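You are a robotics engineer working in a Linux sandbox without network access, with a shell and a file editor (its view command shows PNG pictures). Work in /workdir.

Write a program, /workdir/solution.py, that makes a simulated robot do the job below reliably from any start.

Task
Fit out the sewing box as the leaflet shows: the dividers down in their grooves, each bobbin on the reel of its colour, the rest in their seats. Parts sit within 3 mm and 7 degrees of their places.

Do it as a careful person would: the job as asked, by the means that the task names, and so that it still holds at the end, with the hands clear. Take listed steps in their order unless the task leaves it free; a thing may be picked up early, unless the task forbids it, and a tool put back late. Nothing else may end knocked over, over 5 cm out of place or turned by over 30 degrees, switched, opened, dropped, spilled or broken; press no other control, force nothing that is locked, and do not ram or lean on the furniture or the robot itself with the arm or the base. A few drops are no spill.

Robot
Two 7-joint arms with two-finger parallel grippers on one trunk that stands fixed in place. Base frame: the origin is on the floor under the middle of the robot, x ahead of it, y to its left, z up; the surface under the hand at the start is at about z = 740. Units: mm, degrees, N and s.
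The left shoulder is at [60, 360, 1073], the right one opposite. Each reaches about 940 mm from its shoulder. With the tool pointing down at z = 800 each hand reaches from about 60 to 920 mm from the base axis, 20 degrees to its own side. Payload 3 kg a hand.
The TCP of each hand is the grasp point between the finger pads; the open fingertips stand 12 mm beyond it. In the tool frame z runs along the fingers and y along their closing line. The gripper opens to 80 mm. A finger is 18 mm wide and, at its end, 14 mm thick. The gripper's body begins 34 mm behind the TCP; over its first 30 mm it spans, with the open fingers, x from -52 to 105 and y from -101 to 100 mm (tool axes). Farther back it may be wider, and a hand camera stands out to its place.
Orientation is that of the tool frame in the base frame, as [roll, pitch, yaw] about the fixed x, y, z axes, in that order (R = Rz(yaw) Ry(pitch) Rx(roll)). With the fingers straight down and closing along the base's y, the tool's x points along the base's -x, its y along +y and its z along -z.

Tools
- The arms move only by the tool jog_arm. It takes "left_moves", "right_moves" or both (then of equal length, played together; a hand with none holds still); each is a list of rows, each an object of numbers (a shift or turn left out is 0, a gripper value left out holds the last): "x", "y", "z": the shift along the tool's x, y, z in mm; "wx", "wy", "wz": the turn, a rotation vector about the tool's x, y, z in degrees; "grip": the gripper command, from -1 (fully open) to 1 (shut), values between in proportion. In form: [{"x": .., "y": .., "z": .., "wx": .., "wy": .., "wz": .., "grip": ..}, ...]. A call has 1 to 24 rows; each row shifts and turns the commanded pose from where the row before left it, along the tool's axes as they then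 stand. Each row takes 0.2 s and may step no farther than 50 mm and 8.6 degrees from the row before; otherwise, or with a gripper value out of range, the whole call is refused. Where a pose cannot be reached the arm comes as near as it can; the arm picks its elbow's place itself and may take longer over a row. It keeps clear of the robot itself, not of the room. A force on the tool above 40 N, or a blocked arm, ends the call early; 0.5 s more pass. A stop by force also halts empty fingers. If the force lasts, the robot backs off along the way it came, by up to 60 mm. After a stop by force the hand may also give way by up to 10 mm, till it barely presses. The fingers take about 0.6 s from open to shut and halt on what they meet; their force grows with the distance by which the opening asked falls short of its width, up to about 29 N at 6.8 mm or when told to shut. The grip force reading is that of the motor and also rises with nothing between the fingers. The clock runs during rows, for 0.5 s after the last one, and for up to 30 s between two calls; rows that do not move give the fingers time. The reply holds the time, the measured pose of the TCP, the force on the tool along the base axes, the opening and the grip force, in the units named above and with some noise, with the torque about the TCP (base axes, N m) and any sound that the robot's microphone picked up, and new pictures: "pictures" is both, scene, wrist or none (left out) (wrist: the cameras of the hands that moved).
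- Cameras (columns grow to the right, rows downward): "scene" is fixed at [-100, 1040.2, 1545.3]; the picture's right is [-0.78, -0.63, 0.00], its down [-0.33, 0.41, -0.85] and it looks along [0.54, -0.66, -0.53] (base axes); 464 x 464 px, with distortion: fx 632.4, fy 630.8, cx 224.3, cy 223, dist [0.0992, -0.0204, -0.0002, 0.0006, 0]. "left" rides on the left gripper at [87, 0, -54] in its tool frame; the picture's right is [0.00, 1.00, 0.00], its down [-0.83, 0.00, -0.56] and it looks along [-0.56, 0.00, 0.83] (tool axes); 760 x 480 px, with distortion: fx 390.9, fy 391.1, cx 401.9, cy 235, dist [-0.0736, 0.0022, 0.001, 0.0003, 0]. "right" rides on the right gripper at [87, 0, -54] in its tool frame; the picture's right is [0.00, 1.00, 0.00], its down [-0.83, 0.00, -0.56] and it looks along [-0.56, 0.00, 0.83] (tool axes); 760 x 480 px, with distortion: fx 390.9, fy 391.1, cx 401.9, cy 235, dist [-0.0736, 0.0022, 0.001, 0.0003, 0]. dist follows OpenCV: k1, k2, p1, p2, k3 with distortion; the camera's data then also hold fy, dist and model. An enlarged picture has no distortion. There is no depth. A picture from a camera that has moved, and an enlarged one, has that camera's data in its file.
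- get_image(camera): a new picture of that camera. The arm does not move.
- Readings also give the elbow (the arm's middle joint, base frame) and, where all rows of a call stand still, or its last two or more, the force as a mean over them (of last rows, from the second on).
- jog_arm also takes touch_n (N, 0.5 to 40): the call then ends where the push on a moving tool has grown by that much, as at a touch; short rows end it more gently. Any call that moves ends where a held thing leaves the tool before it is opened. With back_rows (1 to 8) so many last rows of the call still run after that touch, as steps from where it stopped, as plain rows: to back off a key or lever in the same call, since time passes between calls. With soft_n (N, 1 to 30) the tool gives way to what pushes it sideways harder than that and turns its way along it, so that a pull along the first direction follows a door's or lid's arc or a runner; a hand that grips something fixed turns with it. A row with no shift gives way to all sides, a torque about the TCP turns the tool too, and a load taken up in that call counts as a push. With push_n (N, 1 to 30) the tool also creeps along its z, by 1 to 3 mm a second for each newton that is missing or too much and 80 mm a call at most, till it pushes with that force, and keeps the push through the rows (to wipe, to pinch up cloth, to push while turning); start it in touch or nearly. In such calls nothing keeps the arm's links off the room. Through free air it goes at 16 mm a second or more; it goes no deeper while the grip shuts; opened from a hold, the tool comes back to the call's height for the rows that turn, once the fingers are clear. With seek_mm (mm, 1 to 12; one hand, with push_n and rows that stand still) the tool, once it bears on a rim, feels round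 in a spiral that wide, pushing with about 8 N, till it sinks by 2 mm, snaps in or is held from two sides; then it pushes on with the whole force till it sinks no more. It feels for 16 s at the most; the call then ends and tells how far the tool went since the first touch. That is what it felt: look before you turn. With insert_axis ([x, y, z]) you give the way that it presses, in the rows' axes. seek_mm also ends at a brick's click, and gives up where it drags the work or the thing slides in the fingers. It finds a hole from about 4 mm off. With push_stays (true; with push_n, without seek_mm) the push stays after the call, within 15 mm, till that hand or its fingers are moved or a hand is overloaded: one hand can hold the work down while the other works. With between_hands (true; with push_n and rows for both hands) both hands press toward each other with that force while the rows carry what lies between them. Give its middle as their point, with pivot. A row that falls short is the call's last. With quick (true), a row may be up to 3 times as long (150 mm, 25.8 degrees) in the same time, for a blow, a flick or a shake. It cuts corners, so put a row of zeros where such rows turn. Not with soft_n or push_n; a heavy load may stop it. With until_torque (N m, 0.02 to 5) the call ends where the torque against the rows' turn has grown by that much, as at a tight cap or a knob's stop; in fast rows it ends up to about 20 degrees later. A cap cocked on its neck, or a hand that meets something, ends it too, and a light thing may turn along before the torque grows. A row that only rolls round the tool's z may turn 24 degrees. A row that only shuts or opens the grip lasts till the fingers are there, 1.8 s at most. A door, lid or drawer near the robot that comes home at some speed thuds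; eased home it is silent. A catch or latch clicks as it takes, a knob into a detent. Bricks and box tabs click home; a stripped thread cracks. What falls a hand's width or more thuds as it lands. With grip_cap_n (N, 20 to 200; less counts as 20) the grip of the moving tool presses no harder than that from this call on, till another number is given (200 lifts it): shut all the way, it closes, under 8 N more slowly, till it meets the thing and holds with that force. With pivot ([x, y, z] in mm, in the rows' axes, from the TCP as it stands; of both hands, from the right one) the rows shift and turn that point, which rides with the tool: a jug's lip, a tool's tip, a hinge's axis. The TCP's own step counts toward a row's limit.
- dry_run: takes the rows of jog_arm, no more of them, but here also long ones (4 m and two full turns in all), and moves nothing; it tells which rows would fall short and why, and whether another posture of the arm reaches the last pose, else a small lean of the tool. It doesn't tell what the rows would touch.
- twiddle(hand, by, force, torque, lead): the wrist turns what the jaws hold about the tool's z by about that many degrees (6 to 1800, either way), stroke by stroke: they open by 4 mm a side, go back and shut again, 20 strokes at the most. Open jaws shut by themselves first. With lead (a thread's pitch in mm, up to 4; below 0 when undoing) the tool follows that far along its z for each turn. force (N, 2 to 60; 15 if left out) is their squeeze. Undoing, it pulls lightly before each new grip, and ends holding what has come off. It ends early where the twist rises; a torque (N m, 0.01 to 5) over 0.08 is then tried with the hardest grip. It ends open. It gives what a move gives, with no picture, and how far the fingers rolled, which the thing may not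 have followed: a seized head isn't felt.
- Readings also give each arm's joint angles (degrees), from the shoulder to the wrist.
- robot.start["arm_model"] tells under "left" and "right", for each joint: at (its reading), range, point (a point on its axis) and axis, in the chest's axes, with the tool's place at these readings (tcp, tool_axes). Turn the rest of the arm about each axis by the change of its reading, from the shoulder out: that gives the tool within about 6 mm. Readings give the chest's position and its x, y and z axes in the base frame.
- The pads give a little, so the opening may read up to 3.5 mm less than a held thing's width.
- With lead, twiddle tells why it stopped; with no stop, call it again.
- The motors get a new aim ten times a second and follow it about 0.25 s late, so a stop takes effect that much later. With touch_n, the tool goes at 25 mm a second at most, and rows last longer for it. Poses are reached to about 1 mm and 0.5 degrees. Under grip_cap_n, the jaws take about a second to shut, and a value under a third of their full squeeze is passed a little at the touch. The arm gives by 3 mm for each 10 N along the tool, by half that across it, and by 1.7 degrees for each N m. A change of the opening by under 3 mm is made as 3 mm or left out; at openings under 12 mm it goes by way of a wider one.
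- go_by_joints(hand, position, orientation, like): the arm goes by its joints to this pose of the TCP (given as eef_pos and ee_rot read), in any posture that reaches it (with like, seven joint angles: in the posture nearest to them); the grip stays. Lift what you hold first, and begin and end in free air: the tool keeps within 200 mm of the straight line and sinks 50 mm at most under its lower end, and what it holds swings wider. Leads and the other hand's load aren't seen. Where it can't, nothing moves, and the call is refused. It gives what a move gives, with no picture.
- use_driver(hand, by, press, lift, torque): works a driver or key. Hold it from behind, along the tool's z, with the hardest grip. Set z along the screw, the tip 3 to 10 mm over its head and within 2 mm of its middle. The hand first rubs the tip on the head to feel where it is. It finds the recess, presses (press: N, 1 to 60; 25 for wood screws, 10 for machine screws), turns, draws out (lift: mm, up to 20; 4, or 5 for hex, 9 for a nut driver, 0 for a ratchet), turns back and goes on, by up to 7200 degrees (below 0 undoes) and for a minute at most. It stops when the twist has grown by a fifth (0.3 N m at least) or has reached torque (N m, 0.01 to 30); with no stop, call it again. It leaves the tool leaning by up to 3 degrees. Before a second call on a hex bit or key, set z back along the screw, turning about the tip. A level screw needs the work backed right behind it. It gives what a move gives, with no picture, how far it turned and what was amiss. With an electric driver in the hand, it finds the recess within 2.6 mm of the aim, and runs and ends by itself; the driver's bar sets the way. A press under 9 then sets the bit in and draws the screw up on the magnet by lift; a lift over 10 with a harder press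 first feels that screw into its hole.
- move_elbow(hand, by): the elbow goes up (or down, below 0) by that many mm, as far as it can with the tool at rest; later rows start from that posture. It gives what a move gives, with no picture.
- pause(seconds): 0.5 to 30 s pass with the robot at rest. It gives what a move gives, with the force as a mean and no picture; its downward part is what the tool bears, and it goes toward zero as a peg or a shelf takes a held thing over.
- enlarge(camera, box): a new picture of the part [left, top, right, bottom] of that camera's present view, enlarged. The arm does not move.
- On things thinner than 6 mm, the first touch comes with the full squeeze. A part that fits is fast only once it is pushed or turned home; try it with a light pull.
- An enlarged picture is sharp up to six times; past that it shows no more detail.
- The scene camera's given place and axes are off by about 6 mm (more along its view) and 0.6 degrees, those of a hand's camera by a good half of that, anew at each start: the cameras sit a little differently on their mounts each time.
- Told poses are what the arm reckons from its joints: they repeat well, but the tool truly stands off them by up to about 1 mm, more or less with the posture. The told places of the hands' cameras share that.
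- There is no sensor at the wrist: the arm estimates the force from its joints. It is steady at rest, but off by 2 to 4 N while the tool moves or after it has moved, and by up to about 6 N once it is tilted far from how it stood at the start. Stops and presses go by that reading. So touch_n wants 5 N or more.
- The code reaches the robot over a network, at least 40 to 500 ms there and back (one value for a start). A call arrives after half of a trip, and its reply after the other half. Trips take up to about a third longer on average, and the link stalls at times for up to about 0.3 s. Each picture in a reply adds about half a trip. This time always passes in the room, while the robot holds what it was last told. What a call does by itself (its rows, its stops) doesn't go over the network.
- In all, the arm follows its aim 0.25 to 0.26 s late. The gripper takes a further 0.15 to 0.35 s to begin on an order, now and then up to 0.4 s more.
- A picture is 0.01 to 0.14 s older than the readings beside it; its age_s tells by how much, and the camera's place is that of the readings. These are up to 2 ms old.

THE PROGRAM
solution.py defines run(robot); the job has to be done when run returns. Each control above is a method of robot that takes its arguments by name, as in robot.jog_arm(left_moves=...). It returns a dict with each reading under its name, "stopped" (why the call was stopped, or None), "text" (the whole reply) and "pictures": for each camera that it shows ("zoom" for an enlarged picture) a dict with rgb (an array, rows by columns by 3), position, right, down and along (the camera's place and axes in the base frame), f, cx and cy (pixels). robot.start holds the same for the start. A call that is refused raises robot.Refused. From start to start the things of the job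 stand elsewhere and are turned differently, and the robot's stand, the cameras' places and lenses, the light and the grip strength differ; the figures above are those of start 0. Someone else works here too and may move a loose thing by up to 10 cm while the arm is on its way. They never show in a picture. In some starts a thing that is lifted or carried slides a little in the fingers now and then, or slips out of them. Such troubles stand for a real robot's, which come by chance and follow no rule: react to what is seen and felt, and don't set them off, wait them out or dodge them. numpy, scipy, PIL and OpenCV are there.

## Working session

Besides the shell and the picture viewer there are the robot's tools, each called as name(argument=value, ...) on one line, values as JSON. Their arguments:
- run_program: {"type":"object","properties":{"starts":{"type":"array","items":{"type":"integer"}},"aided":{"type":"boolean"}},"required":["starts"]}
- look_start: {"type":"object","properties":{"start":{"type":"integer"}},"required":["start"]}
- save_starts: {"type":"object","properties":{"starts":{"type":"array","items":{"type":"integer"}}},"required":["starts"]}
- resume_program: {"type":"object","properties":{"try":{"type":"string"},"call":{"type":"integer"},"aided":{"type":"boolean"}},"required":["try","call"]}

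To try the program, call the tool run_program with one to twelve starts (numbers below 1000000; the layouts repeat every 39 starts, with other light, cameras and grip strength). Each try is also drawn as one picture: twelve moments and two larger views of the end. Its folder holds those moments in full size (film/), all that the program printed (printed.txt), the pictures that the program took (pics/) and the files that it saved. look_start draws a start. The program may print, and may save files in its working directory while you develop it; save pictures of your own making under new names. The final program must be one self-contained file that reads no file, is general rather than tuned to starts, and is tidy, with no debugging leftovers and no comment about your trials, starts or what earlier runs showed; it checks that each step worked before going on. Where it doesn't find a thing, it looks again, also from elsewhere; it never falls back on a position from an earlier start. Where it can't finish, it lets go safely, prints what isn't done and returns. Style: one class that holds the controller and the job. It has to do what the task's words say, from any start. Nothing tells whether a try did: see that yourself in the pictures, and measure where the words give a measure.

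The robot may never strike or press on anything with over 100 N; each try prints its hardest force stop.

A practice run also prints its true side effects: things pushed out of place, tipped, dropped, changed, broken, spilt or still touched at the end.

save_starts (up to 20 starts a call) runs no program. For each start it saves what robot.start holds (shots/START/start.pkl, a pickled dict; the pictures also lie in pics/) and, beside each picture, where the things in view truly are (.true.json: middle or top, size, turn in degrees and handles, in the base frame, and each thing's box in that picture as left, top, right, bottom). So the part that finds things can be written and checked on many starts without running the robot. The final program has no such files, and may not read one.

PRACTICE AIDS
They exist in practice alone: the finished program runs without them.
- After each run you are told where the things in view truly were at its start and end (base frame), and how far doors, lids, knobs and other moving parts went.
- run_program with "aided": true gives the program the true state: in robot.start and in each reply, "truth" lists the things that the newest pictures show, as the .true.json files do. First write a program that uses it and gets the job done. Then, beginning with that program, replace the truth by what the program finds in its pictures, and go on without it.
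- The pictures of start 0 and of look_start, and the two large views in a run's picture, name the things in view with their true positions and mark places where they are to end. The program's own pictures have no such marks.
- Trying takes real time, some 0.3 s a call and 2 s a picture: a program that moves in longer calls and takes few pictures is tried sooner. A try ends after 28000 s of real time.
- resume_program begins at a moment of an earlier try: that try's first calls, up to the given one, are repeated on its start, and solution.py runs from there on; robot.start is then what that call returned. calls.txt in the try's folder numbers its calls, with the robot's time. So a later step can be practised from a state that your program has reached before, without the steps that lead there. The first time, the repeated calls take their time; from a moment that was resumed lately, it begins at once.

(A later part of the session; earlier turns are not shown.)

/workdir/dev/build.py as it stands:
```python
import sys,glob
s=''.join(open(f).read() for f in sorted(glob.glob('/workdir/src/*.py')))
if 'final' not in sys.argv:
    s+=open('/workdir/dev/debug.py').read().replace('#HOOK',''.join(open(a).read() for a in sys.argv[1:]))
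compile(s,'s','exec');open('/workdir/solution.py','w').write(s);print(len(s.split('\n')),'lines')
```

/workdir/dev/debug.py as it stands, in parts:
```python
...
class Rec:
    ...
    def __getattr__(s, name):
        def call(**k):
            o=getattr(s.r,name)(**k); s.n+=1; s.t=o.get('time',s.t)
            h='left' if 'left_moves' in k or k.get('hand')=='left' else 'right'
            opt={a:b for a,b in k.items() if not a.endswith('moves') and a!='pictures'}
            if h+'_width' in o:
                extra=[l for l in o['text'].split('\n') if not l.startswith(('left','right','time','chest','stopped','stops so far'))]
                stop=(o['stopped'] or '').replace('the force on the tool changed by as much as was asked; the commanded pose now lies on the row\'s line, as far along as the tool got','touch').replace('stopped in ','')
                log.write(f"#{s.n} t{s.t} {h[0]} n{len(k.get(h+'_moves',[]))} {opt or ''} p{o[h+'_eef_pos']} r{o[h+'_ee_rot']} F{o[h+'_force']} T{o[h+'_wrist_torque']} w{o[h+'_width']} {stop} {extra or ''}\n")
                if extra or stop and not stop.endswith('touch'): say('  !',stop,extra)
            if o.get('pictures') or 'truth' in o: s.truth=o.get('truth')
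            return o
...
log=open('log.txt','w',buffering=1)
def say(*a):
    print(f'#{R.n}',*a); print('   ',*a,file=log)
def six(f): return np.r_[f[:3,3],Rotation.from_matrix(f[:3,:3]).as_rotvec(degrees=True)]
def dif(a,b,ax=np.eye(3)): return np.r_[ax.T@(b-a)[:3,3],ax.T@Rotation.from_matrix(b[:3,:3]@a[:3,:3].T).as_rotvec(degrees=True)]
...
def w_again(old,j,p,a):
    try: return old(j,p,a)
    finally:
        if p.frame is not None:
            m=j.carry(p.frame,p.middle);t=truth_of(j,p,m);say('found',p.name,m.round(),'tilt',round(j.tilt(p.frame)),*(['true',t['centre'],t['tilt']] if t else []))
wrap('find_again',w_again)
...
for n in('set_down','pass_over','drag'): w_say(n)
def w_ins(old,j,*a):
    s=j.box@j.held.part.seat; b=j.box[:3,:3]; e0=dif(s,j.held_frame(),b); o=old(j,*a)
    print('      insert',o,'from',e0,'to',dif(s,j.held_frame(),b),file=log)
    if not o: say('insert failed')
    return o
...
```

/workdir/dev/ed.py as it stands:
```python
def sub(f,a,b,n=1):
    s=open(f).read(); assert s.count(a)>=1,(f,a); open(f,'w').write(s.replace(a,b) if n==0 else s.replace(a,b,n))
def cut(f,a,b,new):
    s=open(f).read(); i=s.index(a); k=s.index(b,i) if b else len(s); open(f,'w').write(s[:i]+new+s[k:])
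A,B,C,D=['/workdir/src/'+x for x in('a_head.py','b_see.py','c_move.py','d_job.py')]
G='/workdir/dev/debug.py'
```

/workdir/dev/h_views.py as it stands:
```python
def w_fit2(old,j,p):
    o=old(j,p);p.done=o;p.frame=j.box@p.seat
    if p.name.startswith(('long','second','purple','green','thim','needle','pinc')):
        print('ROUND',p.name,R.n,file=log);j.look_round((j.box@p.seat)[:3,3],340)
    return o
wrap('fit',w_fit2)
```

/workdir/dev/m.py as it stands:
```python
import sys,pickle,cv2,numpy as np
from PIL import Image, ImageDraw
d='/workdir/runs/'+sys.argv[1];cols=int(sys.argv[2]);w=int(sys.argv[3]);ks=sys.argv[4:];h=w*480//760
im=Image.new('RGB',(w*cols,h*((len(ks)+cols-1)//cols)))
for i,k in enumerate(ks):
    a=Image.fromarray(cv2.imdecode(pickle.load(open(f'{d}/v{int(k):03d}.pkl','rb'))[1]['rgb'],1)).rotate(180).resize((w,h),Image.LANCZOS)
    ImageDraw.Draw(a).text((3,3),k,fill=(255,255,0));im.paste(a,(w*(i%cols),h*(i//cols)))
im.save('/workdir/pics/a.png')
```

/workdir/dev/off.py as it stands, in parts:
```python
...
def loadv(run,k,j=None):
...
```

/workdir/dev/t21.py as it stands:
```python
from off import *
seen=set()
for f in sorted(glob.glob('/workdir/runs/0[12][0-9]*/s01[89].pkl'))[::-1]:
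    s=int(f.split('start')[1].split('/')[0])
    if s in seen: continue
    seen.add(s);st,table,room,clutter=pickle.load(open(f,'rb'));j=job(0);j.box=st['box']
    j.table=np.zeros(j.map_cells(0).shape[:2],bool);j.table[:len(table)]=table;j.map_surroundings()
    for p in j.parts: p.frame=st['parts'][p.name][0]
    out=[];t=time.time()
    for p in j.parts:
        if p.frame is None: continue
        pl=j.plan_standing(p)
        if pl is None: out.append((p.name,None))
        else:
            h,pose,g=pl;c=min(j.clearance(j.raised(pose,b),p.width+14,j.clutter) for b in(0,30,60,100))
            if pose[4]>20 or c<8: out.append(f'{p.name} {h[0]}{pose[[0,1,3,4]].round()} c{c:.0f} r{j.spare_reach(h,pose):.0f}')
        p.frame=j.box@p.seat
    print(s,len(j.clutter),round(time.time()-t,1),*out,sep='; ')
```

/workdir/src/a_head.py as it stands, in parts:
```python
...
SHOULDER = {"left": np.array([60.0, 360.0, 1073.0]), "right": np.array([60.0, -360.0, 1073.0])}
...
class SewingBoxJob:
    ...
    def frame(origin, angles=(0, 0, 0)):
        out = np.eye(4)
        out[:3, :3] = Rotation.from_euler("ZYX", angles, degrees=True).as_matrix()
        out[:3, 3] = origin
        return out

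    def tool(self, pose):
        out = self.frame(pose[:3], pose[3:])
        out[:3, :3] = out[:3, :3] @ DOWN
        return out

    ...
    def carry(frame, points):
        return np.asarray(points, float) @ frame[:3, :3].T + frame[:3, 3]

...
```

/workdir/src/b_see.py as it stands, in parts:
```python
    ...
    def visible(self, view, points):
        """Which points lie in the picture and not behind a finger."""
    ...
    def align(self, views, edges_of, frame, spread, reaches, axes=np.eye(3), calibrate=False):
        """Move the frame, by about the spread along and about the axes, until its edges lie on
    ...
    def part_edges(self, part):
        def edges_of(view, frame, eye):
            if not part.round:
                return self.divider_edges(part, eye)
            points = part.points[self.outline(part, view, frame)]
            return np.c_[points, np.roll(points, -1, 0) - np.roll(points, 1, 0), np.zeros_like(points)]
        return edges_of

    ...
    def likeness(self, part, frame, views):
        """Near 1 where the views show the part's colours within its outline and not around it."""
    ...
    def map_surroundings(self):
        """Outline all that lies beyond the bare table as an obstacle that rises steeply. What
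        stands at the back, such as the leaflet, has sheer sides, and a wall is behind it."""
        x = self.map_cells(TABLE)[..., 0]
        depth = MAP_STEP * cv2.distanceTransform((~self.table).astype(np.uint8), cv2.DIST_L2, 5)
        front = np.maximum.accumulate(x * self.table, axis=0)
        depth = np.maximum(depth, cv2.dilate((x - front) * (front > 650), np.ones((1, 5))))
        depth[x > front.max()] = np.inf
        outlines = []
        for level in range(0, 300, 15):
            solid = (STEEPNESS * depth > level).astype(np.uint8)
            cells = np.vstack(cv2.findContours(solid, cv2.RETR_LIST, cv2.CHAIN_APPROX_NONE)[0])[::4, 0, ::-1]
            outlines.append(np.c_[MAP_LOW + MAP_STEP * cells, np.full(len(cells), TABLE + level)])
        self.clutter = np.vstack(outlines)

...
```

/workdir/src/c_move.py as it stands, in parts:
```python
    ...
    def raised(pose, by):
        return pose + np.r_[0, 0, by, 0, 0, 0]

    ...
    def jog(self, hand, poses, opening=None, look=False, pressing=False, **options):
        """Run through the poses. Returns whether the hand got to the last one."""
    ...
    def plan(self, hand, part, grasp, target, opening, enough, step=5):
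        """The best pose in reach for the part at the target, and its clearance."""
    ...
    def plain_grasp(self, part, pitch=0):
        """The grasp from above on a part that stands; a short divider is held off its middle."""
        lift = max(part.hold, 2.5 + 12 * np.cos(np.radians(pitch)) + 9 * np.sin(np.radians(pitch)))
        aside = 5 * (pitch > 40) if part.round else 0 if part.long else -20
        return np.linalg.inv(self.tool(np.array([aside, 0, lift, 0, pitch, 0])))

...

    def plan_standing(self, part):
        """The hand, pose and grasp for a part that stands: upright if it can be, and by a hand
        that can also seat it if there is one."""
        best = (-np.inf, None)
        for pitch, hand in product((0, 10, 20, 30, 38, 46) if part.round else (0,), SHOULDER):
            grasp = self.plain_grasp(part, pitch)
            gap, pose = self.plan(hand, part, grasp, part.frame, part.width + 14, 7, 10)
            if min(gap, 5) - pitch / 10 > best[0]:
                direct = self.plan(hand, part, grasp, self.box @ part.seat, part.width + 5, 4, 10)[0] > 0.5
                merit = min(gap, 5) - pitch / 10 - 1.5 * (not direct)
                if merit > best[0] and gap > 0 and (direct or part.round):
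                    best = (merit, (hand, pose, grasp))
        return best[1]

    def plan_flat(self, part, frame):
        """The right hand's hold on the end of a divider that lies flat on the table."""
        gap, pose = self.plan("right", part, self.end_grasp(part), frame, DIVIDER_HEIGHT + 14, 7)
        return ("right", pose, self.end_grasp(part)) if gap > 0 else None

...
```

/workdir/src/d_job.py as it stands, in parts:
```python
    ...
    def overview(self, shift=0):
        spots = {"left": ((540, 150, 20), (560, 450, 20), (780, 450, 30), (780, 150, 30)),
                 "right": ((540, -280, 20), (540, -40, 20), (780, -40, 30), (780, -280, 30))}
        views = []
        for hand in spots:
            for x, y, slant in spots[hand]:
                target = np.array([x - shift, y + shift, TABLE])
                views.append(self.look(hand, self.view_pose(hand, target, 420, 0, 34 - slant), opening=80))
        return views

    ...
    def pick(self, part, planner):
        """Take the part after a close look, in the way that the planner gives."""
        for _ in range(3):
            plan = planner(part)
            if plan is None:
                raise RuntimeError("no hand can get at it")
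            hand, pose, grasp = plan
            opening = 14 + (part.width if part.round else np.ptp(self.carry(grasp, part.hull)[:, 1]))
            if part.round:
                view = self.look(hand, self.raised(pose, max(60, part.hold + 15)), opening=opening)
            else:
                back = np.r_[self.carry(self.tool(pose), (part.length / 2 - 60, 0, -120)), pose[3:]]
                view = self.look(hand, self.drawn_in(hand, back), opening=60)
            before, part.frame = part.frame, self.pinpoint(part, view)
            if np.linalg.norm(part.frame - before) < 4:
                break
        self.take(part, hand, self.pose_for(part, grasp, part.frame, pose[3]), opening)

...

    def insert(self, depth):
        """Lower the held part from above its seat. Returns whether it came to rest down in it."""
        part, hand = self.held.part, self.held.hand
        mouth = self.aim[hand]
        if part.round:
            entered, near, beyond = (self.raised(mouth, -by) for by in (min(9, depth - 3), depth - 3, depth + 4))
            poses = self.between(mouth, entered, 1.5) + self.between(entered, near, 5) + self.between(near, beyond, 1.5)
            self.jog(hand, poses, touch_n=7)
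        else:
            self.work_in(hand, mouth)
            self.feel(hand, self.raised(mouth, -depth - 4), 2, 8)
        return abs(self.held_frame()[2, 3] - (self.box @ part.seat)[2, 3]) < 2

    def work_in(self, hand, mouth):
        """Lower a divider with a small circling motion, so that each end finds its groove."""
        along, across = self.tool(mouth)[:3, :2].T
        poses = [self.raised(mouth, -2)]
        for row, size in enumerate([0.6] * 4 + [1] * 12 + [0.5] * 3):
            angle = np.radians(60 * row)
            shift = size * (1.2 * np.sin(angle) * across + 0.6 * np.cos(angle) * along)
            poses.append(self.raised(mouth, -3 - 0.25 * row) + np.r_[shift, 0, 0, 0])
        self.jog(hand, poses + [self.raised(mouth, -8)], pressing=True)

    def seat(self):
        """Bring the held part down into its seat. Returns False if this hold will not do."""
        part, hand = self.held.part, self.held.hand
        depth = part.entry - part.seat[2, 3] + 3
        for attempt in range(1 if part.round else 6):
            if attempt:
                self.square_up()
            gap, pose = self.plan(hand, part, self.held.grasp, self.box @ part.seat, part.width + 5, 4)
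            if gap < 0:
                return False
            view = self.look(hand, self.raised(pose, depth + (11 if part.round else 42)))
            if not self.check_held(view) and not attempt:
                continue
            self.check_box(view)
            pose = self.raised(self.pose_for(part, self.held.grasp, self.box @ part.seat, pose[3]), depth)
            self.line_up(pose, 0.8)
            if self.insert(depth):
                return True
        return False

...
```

```bash
cd /workdir && PYTHONPATH=dev python3 - <<'E'
from ed import *
sub(B,'''        depth[x > front.max()] = np.inf
''','''        depth[x > front.max()] = np.inf
        depth[(front == 0) & self.table.any(axis=0)] = 0
''')
sub(B,'''        """Outline all that lies beyond the bare table as an obstacle that rises steeply. What
        stands at the back, such as the leaflet, has sheer sides, and a wall is behind it."""''',
'''        """Outline all that lies beside and behind the table as an obstacle that rises steeply.
        What stands at the back, such as the leaflet, has sheer sides and a wall behind it."""''')
sub(D,'''((540, 150, 20), (560, 450, 20), (780, 450, 30), (780, 150, 30)),''','''((490, 150, 20), (530, 450, 20), (780, 450, 30), (780, 150, 30)),''')
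sub(D,'''((540, -280, 20), (540, -40, 20), (780, -40, 30), (780, -280, 30))}''','''((520, -280, 20), (490, -40, 20), (780, -40, 30), (780, -280, 30))}''')
cut(C,'''    def plan_standing(self, part):''','''    def plan_flat''','''    def opening_for(self, part, grasp):
        if part.round:
            return 14 + part.width + 2 * abs(grasp[1, 3])
        return 14 + np.ptp(self.carry(grasp, part.hull)[:, 1])

    def plan_standing(self, part):
        """The hand, pose and grasp for a part that stands: upright if it can be, and by a hand
        that can also seat it if there is one. Where the hand has no room right over a round
        part, it stays to one side, and one finger sweeps the part in."""
        best = (-np.inf, None)
        ways = product((0, 1, -1), (0, 10, 20, 30, 38, 46)) if part.round else [(0, 0)]
        for (side, pitch), hand in product(ways, SHOULDER):
            cost = pitch / 10 + 4 * abs(side)
            if 5 - cost <= best[0]:
                continue
            centred = self.plain_grasp(part, pitch)
            grasp = self.frame((0, side * (64 - part.width) / 2, 0)) @ centred
            gap, pose = self.plan(hand, part, grasp, part.frame, self.opening_for(part, grasp), 7, 10)
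            if gap > 0 and min(gap, 5) - cost > best[0]:
                direct = self.plan(hand, part, centred, self.box @ part.seat, part.width + 5, 4, 10)[0] > 0.5
                merit = min(gap, 5) - cost - 1.5 * (not direct)
                if merit > best[0] and (direct or part.round):
                    best = (merit, (hand, pose, grasp))
        return best[1]

''')
sub(D,'''            opening = 14 + (part.width if part.round else np.ptp(self.carry(grasp, part.hull)[:, 1]))
''','''            opening = self.opening_for(part, grasp)
''')
sub(G,'''say('found',p.name''','''note('found',p.name''')
sub(G,'''def six(f)''','''def note(*a): print('   ',*a,file=log)
def six(f)''')
sub(G,'''if extra or stop and not stop.endswith('touch'): say('  !',stop,extra)''','''if extra or stop and not stop.endswith('touch'): say('  !',stop[:60],extra or '')''')
E
cd dev; sed -i 's/if pose\[4\]>20 or c<8:/if pose[4]>30 or c<7 or abs(g[1,3])>1:/; s/c{c:.0f} r/o{g[1,3]:.0f} c{c:.0f} r/' t21.py; python3 t21.py; cd ..; python3 dev/build.py dev/h_views.py
```

```text
12; 7711; 0.7; yellow bobbin r[ 895. -162.  200.   30.] o-22 c6 r13
2; 7273; 0.7
0; 8136; 0.5
9; 6703; 0.6
4; 7893; 0.5
18; 9180; 0.7; red bobbin l[ 809.   35. -210.   10.] o0 c6 r9
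11; 9318; 0.6
7; 8272; 0.6
8; 7454; 0.6; yellow reel r[ 911. -152.  190.   46.] o0 c55 r15
17; 6567; 0.7; tape measure r[ 924. -189.  200.   46.] o0 c2 r6
16; 8579; 0.6
15; 9239; 0.6
13; 8631; 0.6
10; 8324; 0.7
14; 7774; 0.8; blue reel r[ 920. -141.  190.   46.] o0 c31 r4; ('green bobbin', None); blue bobbin l[ 854.  725. -150.   46.] o0 c8 r11
6; 6997; 0.7
5; 8048; 0.7; blue bobbin r[889. -99. 210.  46.] o0 c8 r15
3; 10229; 0.5
1; 7448; 0.6
1474 lines
```

run_program(starts=[12], aided=true)

```text
start 12: the program ran to its end; ended at 734 s after 263 calls; force stops 0; side effects: none; picture: runs/026_start12/film.png
truly, at the start (base frame, mm): sewing box middle [492.0, 216.0, 774.0], turned 176.0 degrees; long divider middle [564.0, 448.0, 759.0], turned 2.0 degrees; short divider middle [566.0, 412.0, 759.0], turned 2.0 degrees; short divider middle [567.0, 376.0, 759.0], turned 2.0 degrees; red cotton reel middle [819.0, -112.0, 760.0], turned -143.0 degrees; red bobbin middle [608.0, -318.0, 746.0], turned 120.0 degrees; yellow cotton reel middle [527.0, -131.0, 760.0], turned -175.0 degrees; yellow bobbin middle [887.0, -142.0, 746.0], turned 148.0 degrees; green cotton reel middle [600.0, -145.0, 760.0], turned -109.0 degrees; green bobbin middle [709.0, 198.0, 746.0], turned -100.0 degrees; blue cotton reel middle [660.0, -165.0, 760.0], turned -143.0 degrees; blue bobbin middle [718.0, -21.0, 746.0], turned 109.0 degrees; purple cotton reel middle [470.0, -36.0, 760.0], turned 115.0 degrees; purple bobbin middle [654.0, -226.0, 746.0], turned -159.0 degrees; needle tube middle [613.0, 66.0, 772.0], turned 149.0 degrees; round tape measure middle [411.0, -193.0, 750.0], turned -80.0 degrees
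truly, at the end (base frame, mm): sewing box middle [492.0, 216.0, 774.0], turned 176.0 degrees; long divider middle [492.0, 216.0, 765.0], turned -4.0 degrees; short divider middle [447.0, 219.0, 765.0], turned -94.0 degrees; short divider middle [537.0, 213.0, 765.0], turned -94.0 degrees; red cotton reel middle [598.0, 169.0, 772.0], turned -3.0 degrees; red bobbin middle [598.0, 169.0, 798.0], turned 166.0 degrees; yellow cotton reel middle [558.0, 171.0, 772.0], turned -144.0 degrees; yellow bobbin middle [557.0, 171.0, 798.0], turned -76.0 degrees; green cotton reel middle [510.0, 174.0, 772.0], turned -88.0 degrees; green bobbin middle [510.0, 175.0, 798.0], turned -114.0 degrees; blue cotton reel middle [422.0, 180.0, 772.0], turned -152.0 degrees; blue bobbin middle [422.0, 180.0, 798.0], turned 91.0 degrees; purple cotton reel middle [381.0, 184.0, 772.0], turned 131.0 degrees; purple bobbin middle [381.0, 184.0, 798.0], turned -108.0 degrees; needle tube middle [468.0, 177.0, 784.0], turned 155.0 degrees; round tape measure middle [583.0, 248.0, 762.0], turned -154.0 degrees
#18 survey [492.1  215.78 739.93   0.     0.   176.16] []
#27 insert failed
#36 insert failed
#42 insert failed
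The box is fitted out.
#263 end 734.0 cpu 25
```

```bash
cd /workdir && sed -n '/===== long/,/^#47 /p' runs/026_start12/log.txt | cut -c1-150 | sed 's/ T\[.*\] w/ w/'; python3 dev/m.py 026_start12 3 450 24 30 39 261 262 263
```

```text
===== long divider 18
#19 t84.8 l n20  p[488.3, 445.2, 890.1] r[179.7, -0.1, -178.4] F[0.6, -2.0, 0.3] w60.1  
      align pinpoint [1.43 0.29 0.   0.   0.   0.8 ] 0.99
      take long divider left [563.92 447.83 770.     2.3    0.     0.  ] 18.0
#20 t87.7 l n9  p[563.1, 447.9, 815.0] r[-179.9, 0.1, -177.8] F[0.4, -2.1, 1.1] w17.6  
#21 t91.0 l n14 {'touch_n': 8} p[563.8, 447.6, 771.1] r[-179.9, 0.2, -177.8] F[1.2, -0.1, 0.7] w17.6  
#22 t92.2 l n1  p[563.8, 447.6, 771.2] r[-179.9, 0.2, -177.8] F[1.2, 0.1, 0.7] w3.2  
#23 t93.2 l n2  p[564.0, 448.1, 815.7] r[-179.9, 0.1, -177.8] F[0.4, -0.7, -1.7] w3.2  
#24 t96.4 l n13  p[492.2, 215.8, 848.6] r[179.9, -0.2, 176.5] F[1.0, -0.3, 0.1] w3.2  
      true [-0.75  0.24  0.4 ] 0
      align check_held [ 0.   -0.04  0.   -0.   -0.   -0.01] 0.74
      align check_held [ 0.01  0.02  0.    0.    0.   -0.03] 0.94
      fit True [ 0.71 -0.03 -0.    0.   -0.   -0.04]
      align check_box [-0.22 -0.28  0.    0.    0.   -0.01] 0.93
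#25 t97.5 l n2  p[492.5, 215.4, 805.9] r[-179.9, 0.1, 176.1] F[0.0, 0.0, -0.5] w3.2  
#26 t102.2 l n21  p[492.1, 215.2, 800.7] r[-179.9, 0.6, 176.1] F[-3.0, 1.1, 2.2] w3.2  
#27 t104.3 l n13 {'touch_n': 8} p[491.5, 215.6, 789.3] r[-179.9, 0.6, 176.1] F[-3.3, 0.1, 3.1] w3.2 row 7 (left hand): touch 
      insert False from [  0.     0.13  28.77  -0.16  -0.16 179.99] to [  0.79  -0.    12.17   0.63  -0.16 179.99]
    insert failed
#28 t106.9 l n10  p[498.3, 295.4, 831.4] r[179.8, -0.5, 176.4] F[0.9, -0.1, -0.1] w3.2  
#29 t111.0 l n23 {'touch_n': 12} p[499.2, 295.2, 803.0] r[179.8, -0.5, 176.3] F[0.2, -0.4, 0.4] w3.2 row 18 (left hand): touch 
      squared 0.1
#30 t113.6 l n10  p[491.0, 215.8, 847.7] r[-180.0, 0.1, 176.0] F[0.5, -0.4, -0.4] w3.2  
      true [ 0.03  0.21 -0.57] 1
      align check_held [-0.   -0.11 -0.   -0.    0.    0.05] 0.74
      align check_held [ 0.03  0.03 -0.   -0.    0.   -0.03] 0.94
      fit True [ 0.53 -0.08  0.   -0.    0.    0.02]
      align check_box [ 0.04  0.05  0.    0.    0.   -0.02] 0.97
#31 t114.7 l n2  p[491.4, 216.1, 805.9] r[-180.0, 0.1, 176.0] F[0.2, -0.1, -1.0] w3.2  
#32 t116.1 l n4  p[491.8, 215.6, 806.1] r[-180.0, 0.1, 176.0] F[0.4, -0.3, 0.2] w3.2  
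#33 t117.5 l n4  p[492.4, 215.0, 806.4] r[-180.0, 0.1, 176.0] F[0.6, -1.3, 0.3] w3.2  
#34 t118.8 l n4  p[492.5, 215.2, 805.9] r[-180.0, 0.1, 176.0] F[-0.3, -0.3, 0.2] w3.2  
#35 t123.6 l n21  p[492.5, 215.8, 799.6] r[-179.9, 0.5, 176.2] F[-0.4, 0.9, 1.4] w3.2  
#36 t125.8 l n13 {'touch_n': 8} p[491.4, 215.5, 788.9] r[-179.9, 0.5, 176.2] F[-0.4, -0.9, 1.3] w3.2 row 8 (left hand): touch 
      insert False from [ -0.11   0.39  28.7    0.16  -0.   179.85] to [   0.83    0.21   11.7    -0.79    0.16 -179.95]
    insert failed
#37 t128.4 l n10  p[487.5, 135.3, 831.7] r[-179.9, -0.2, 176.2] F[0.9, 0.7, -1.1] w3.2  
#38 t132.6 l n23 {'touch_n': 12} p[486.7, 135.3, 802.7] r[-180.0, -0.5, 176.2] F[1.4, 0.2, 1.5] w3.2 row 18 (left hand): touch 
      squared -0.3
#39 t135.2 l n10  p[492.5, 215.6, 847.9] r[179.9, 0.1, 176.1] F[1.2, -0.5, 0.2] w3.2  
      true [-0.44  0.41 -0.07] 1
      align check_held [-0.   -0.1  -0.   -0.   -0.    0.03] 0.74
      align check_held [-0.07  0.01  0.    0.    0.   -0.01] 0.85
      fit True [ 0.53 -0.09 -0.    0.   -0.    0.02]
      align check_box [-0.28 -0.32  0.    0.    0.   -0.01] 0.98
#40 t136.3 l n2  p[492.6, 215.4, 805.5] r[179.9, 0.2, 176.1] F[0.2, -0.2, -0.2] w3.2  
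#41 t141.0 l n21  p[492.5, 215.5, 799.1] r[179.9, 0.5, 176.1] F[-0.2, 0.4, 1.6] w3.2  
#42 t143.1 l n13 {'touch_n': 8} p[491.6, 215.3, 788.8] r[179.8, 0.4, 176.1] F[-1.8, 2.2, 1.7] w3.2 row 7 (left hand): touch 
      insert False from [ -0.5   -0.19  28.6    0.31   0.16 179.96] to [  0.4   -0.07  11.9    0.63   0.31 179.96]
    insert failed
#43 t145.7 l n10  p[498.7, 295.5, 830.9] r[-179.8, -0.3, 176.1] F[0.7, 0.3, 1.2] w3.2  
#44 t149.9 l n23 {'touch_n': 12} p[497.1, 295.4, 802.1] r[-179.8, -0.2, 176.1] F[0.0, 1.5, 0.7] w3.2 row 18 (left hand): touch 
      squared -0.6
#45 t152.5 l n10  p[491.5, 215.2, 846.8] r[179.6, 0.1, 176.2] F[0.4, 0.6, -0.2] w3.2  
      true [-0.49 -0.24 -0.57] 1
      align check_held [-0.   -0.08  0.    0.    0.   -0.01] 0.76
      align check_held [ 0.01  0.   -0.    0.    0.   -0.01] 0.91
      fit True [ 0.51 -0.08  0.    0.    0.   -0.01]
      align check_box [ 0.24  0.29  0.    0.    0.   -0.02] 0.93
#46 t153.6 l n2  p[492.7, 215.6, 804.7] r[179.8, 0.2, 176.2] F[1.2, 0.9, -0.1] w3.2  
#47 t158.4 l n21  p[492.2, 215.5, 797.9] r[179.8, 0.2, 176.2] F[0.1, -0.5, 0.1] w3.2  
```

View /workdir/pics/a.png

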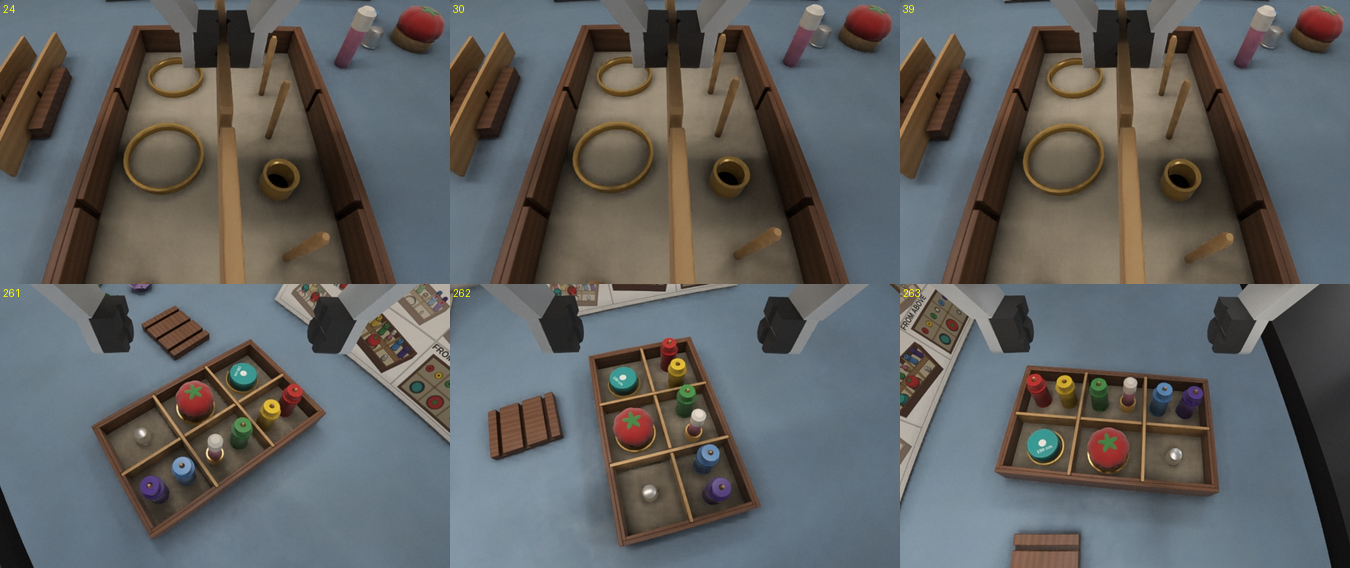

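```bash
cd /workdir && python3 - <<'E'
import re,glob
for r in sorted(glob.glob('runs/01[689]*')+glob.glob('runs/02[1456]*')):
    out=[];n=''
    for l in open(r+'/log.txt'):
        if l.startswith('====='): n=l.split()[1][0] if 'divider' in l else ''; out+=['|'+n]*bool(n)
        if not n: continue
        m=re.match(r'\s+fit \S* *\[\s*(\S+)',l)
        if m: out.append(m[1])
        m=re.match(r'\s+insert (\S)',l)
        if m: out.append(m[1])
    print(r[5:],*out)
E
```

```text
016_start10 |l T |f T |s T
016_start11 |l F f F f F f F f
016_start12 |l
016_start13 |l T |f T |s T
016_start15 |l T |f T |s T
016_start16 |l T |f T |s T
016_start17 |l T |f T |s T
016_start7 |l T |f F f F f F f F f
016_start8 |l T |f T |s T
016_start9 |l T |f F f F f F f F f
018_start7 |l 0.3 T |f -0.39 T |s -0.42 T
019_start11 |l 0.47 T |f 0.44 T |s
019_start18 |l -0.23 F f 0.19 T |f -0.64 T |s 6.69 T
019_start4 |l -0.82 T |f 5.58 T |s -0.42 T
019_start9 |l -0.12 T |f 0.13 T |s 0. T
021_start0 |l 0.62 F f 0.08 T |f 0.08 T |s -0.05 T
024_start2 |l 0.37 T |f -0.26 T |s 0.19 T
025_start12 |l 1.06 T |f 0.04 T |s 0.16 T
026_start12 |l 0.71 F f 0.53 F f 0.53 F f 0.51 T |f -0.08 T |s -0.18 T
```

```bash
cd /workdir && sed -n '/^#46 /,/===== first/p' runs/026_start12/log.txt | cut -c1-150; sed -n '/===== long/,/===== first/p' runs/025_start12/log.txt | cut -c1-150;  grep -E '^#(26|35|41) ' runs/026_start12/log.txt | cut -c1-150; sed -n '/^#2[0-9] /p' runs/021_start0/log.txt >/dev/null; grep -B4 'insert False' runs/021_start0/log.txt | cut -c1-150
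```

```text
#46 t153.6 l n2  p[492.7, 215.6, 804.7] r[179.8, 0.2, 176.2] F[1.2, 0.9, -0.1] T[-0.09, 0.17, 0.07] w3.2  
#47 t158.4 l n21  p[492.2, 215.5, 797.9] r[179.8, 0.2, 176.2] F[0.1, -0.5, 0.1] T[0.1, 0.07, 0.1] w3.2  
#48 t161.8 l n13 {'touch_n': 8} p[492.3, 215.3, 776.2] r[179.8, -0.1, 176.2] F[0.3, 0.7, 1.6] T[-0.07, -0.09, 0.19] w3.2 row 13 (left hand): touch 
      insert True from [  -0.39   -0.14   28.4    -0.31   -0.31 -179.89] to [   0.12    0.19   -0.1     0.16   -0.31 -179.89]
#49 t163.3 l n1  p[492.2, 215.2, 776.5] r[-180.0, 0.0, 176.1] F[0.7, 1.0, 0.5] T[-0.04, 0.03, 0.12] w12.2  
#50 t164.5 l n3  p[491.9, 215.6, 835.5] r[-180.0, 0.0, 176.1] F[0.2, 0.2, -0.3] T[0.09, 0.04, 0.19] w12.2  
      align sits [ 0.11 -0.48  0.    0.    0.    0.  ] 0.75
      sits long divider True 1
ROUND long divider 50
#51 t168.6 l n14  p[453.6, 163.4, 995.3] r[-179.7, -9.5, -128.6] F[0.9, -0.6, -1.6] T[-0.02, 0.06, 0.05] w79.6  
#52 t172.2 l n15  p[428.9, 233.1, 994.6] r[-179.9, -9.2, 161.5] F[1.0, -0.7, -0.2] T[0.13, 0.04, 0.16] w79.6  
#53 t175.9 l n15  p[485.8, 280.6, 994.2] r[179.9, -9.3, 91.6] F[-0.5, -0.1, -0.7] T[-0.12, -0.15, 0.13] w79.6  
===== first short divider 53
===== long divider 18
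#19 t91.8 l n20  p[491.3, 446.1, 890.1] r[179.9, 0.1, -178.5] F[0.6, -1.2, 0.1] T[0.18, -0.05, 0.31] w60.1  
      align pinpoint [-0.65  0.36  0.    0.    0.    0.74] 0.97
      take long divider left [564.34 447.84 770.     2.24   0.     0.  ] 18.0
#20 t94.9 l n9  p[564.4, 447.9, 815.1] r[-180.0, 0.1, -178.0] F[-0.1, -0.4, -1.0] T[0.09, 0.09, 0.12] w17.6  
#21 t98.3 l n14 {'touch_n': 8} p[564.3, 447.6, 770.0] r[180.0, 0.1, -177.5] F[0.7, 0.7, 0.3] T[-0.09, 0.08, 0.18] w17.6  
#22 t99.5 l n1  p[564.4, 447.6, 770.0] r[180.0, 0.1, -177.5] F[0.8, 0.7, 0.2] T[-0.1, 0.08, 0.18] w3.2  
#23 t100.6 l n3  p[564.1, 447.9, 815.1] r[180.0, 0.0, -177.5] F[1.1, 0.8, -1.6] T[-0.17, 0.2, 0.2] w3.2  
#24 t103.8 l n13  p[492.2, 215.7, 846.7] r[179.9, 0.2, 176.2] F[0.8, -0.6, 0.4] T[0.1, 0.12, 0.05] w3.2  
      true [ 0.2   0.26 -0.3 ] 0
      align check_held [-0.   -0.01 -0.   -0.   -0.   -0.  ] 0.8
      align check_held [-0.04  0.02  0.    0.    0.   -0.02] 0.91
      fit True [ 1.06  0.01 -0.    0.    0.   -0.02]
      align check_box [-0.38  0.06  0.    0.    0.   -0.06] 0.92
#25 t104.9 l n2  p[492.7, 215.4, 805.0] r[179.9, 0.3, 176.2] F[-0.4, 1.1, -0.2] T[-0.1, -0.07, 0.07] w3.2  
#26 t109.7 l n21  p[492.7, 215.4, 798.5] r[-179.8, 0.0, 176.1] F[0.5, 0.2, -0.4] T[0.09, 0.05, 0.13] w3.2  
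#27 t112.9 l n13 {'touch_n': 8} p[493.0, 215.3, 776.2] r[-179.8, 0.0, 176.1] F[-1.9, 1.0, 6.2] T[-0.08, 0.19, 0.18] w3.2  
      insert True from [   0.11    0.06   28.95   -0.31   -0.16 -179.84] to [  -0.07    0.26    0.15    0.16    0.31 -179.94]
#28 t114.5 l n1  p[492.9, 215.4, 776.1] r[-179.8, 0.0, 176.1] F[0.0, 0.7, 0.1] T[-0.14, -0.05, 0.2] w12.2  
#29 t115.6 l n3  p[492.4, 215.5, 833.6] r[-179.8, 0.0, 176.1] F[1.3, -0.7, -0.1] T[0.12, 0.08, 0.07] w12.2  
      align sits [ 0.22 -0.12  0.    0.    0.    0.  ] 0.8
      sits long divider True 1
ROUND long divider 29
#30 t119.9 l n14  p[454.0, 162.4, 994.4] r[-179.9, -9.2, -128.7] F[0.8, -0.7, -0.2] T[-0.01, -0.07, 0.06] w79.6  
#31 t123.6 l n15  p[429.0, 232.5, 994.7] r[-180.0, -9.3, 161.7] F[0.8, -0.7, -1.3] T[0.13, 0.06, 0.01] w79.6  
#32 t127.2 l n15  p[486.4, 280.4, 994.6] r[-179.8, -9.5, 91.4] F[0.5, -2.3, -0.2] T[0.3, 0.0, 0.03] w79.6  
===== first short divider 32
#26 t102.2 l n21  p[492.1, 215.2, 800.7] r[-179.9, 0.6, 176.1] F[-3.0, 1.1, 2.2] T[-0.21, -0.12, 0.22] w3.2  
#35 t123.6 l n21  p[492.5, 215.8, 799.6] r[-179.9, 0.5, 176.2] F[-0.4, 0.9, 1.4] T[-0.08, -0.16, 0.08] w3.2  
#41 t141.0 l n21  p[492.5, 215.5, 799.1] r[179.9, 0.5, 176.1] F[-0.2, 0.4, 1.6] T[-0.09, -0.17, 0.25] w3.2  
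#72 t261.7 l n2  p[470.7, 194.4, 804.1] r[179.7, 0.0, 144.7] F[1.2, 1.9, 0.6] T[-0.21, 0.15, 0.05] w3.3  
#73 t263.1 l n4  p[471.0, 194.0, 804.9] r[-179.8, -0.1, 144.7] F[-0.4, 1.2, -0.5] T[-0.26, -0.17, 0.0] w3.3  
#74 t267.9 l n21  p[470.9, 194.0, 799.0] r[-179.9, 0.2, 144.8] F[-1.8, 3.7, 2.5] T[-0.39, -0.03, -0.03] w3.3  
#75 t270.0 l n13 {'touch_n': 8} p[470.3, 194.2, 789.3] r[180.0, 0.1, 144.8] F[0.0, 3.9, 0.0] T[-0.28, 0.14, 0.08] w3.3 row 7 (left hand): touch 
      insert False from [ 0.13 -0.02 28.81 -0.2  -0.   -0.24] to [-0.48 -0.17 13.21 -0.   -0.2  -0.14]
```

```bash
cd /workdir && PYTHONPATH=dev python3 - <<'E'
from ed import *
cut(D,'    def work_in(self, hand, mouth):','    def seat(self):','''    def work_in(self, hand, mouth, sweep):
        """Lower a divider with a small circling motion, so that each end finds its groove.
        Meanwhile it may sweep lengthwise by so much each way."""
        along, across = self.tool(mouth)[:3, :2].T
        poses = [self.raised(mouth, -2)]
        for row, share in enumerate(np.linspace(0, 1, 43 if sweep else 19)):
            angle, size = np.radians(60 * row), min(0.5 + 2 * share, 1, 3.5 - 3 * share)
            ahead = 0.6 * size * np.cos(angle) + sweep * np.sin(2 * np.pi * share)
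            shift = ahead * along + 1.2 * size * np.sin(angle) * across
            poses.append(self.raised(mouth, -3 - 4.5 * share) + np.r_[shift, 0, 0, 0])
        self.jog(hand, poses + [self.raised(mouth, -8)], pressing=True)

''')
sub(D,'def insert(self, depth):','def insert(self, depth, sweep):')
sub(D,'self.work_in(hand, mouth)','self.work_in(hand, mouth, sweep)')
sub(D,'self.insert(depth)','self.insert(depth, sweep=1.6 * (attempt % 2))')
sub(G,'''def w_ins(old,j,*a):''','''def w_ins(old,j,*a,**k):''')
sub(G,'''o=old(j,*a)
    print('      insert\'''','''o=old(j,*a,**k)
    print('      insert\'''')
E
cd dev && cat > t22.py <<'E'
from off import *
import re,collections
D=collections.defaultdict(list)
for run in sys.argv[1:]:
    run=run.split('/')[-1];L=open(f'/workdir/runs/{run}/log.txt').read()
    for n,k in re.findall(r'ROUND (.*) (\d+)',L):
        ks=sorted(x for x in(int(f[-7:-4]) for f in glob.glob(f'/workdir/runs/{run}/v*.pkl')) if x>int(k))[:3]
        j,v=loadv(run,ks[0]);vs=[v]+[loadv(run,q,j)[1] for q in ks[1:]]
        for p in j.parts:
            seat=j.box@p.seat
            if np.mean([j.visible(v,j.carry(seat,p.hull)).mean() for v in vs])<.6: continue
            f,met=j.align(vs,j.part_edges(p),seat,(1,1,0,0,0,0),(4,2))
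            D[p.name.split()[-1] if p.round else p.name,p.done].append((met,np.linalg.norm(f-seat),j.likeness(p,seat,vs)))
for k in sorted(D):
    a=np.array(D[k]);print(k,len(a),'met',np.percentile(a[:,0],[0,50,100]),'shift',np.percentile(a[:,1],[0,50,100]),'like',np.percentile(a[:,2],[0,50,100]))
E
python3 t22.py 026_start12
```

```text
('bobbin', False) 22 met [0.16 0.24 0.42] shift [0.19 0.93 3.06] like [0.  0.  0.3]
('bobbin', True) 23 met [0.53 0.72 0.84] shift [0.33 0.7  1.04] like [0.27 0.49 0.58]
('first short divider', False) 1 met [0.3 0.3 0.3] shift [0.32 0.32 0.32] like [0.03 0.03 0.03]
('first short divider', True) 8 met [0.67 0.73 0.78] shift [0.11 0.29 0.51] like [0.62 0.72 0.84]
('long divider', True) 9 met [0.72 0.84 0.91] shift [0.15 0.37 0.57] like [0.78 0.83 0.91]
('measure', False) 9 met [0.36 0.46 0.5 ] shift [0.74 2.07 2.59] like [0. 0. 0.]
('pincushion', False) 8 met [0.31 0.37 0.41] shift [0.28 1.07 1.72] like [-0.31 -0.27 -0.21]
('pincushion', True) 1 met [0.75 0.75 0.75] shift [0.73 0.73 0.73] like [0.43 0.43 0.43]
('reel', False) 12 met [0.17 0.22 0.3 ] shift [0.18 0.85 1.88] like [0. 0. 0.]
('reel', True) 33 met [0.54 0.77 0.94] shift [0.47 0.86 1.36] like [0.45 0.69 0.91]
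('second short divider', False) 1 met [0.28 0.28 0.28] shift [0.6 0.6 0.6] like [0.02 0.02 0.02]
('second short divider', True) 8 met [0.6  0.66 0.8 ] shift [0.14 0.35 0.63] like [0.67 0.78 0.86]
('thimble', False) 6 met [0.23 0.32 0.34] shift [0.38 1.27 2.08] like [-0.41 -0.35 -0.32]
('thimble', True) 3 met [0.88 0.94 1.  ] shift [0.16 0.25 0.43] like [-0.  0.  0.]
('tube', False) 7 met [0.23 0.32 0.34] shift [0.2  0.33 0.59] like [-0.04  0.08  0.13]
('tube', True) 2 met [0.62 0.65 0.67] shift [0.38 0.45 0.52] like [0.3  0.33 0.36]
```

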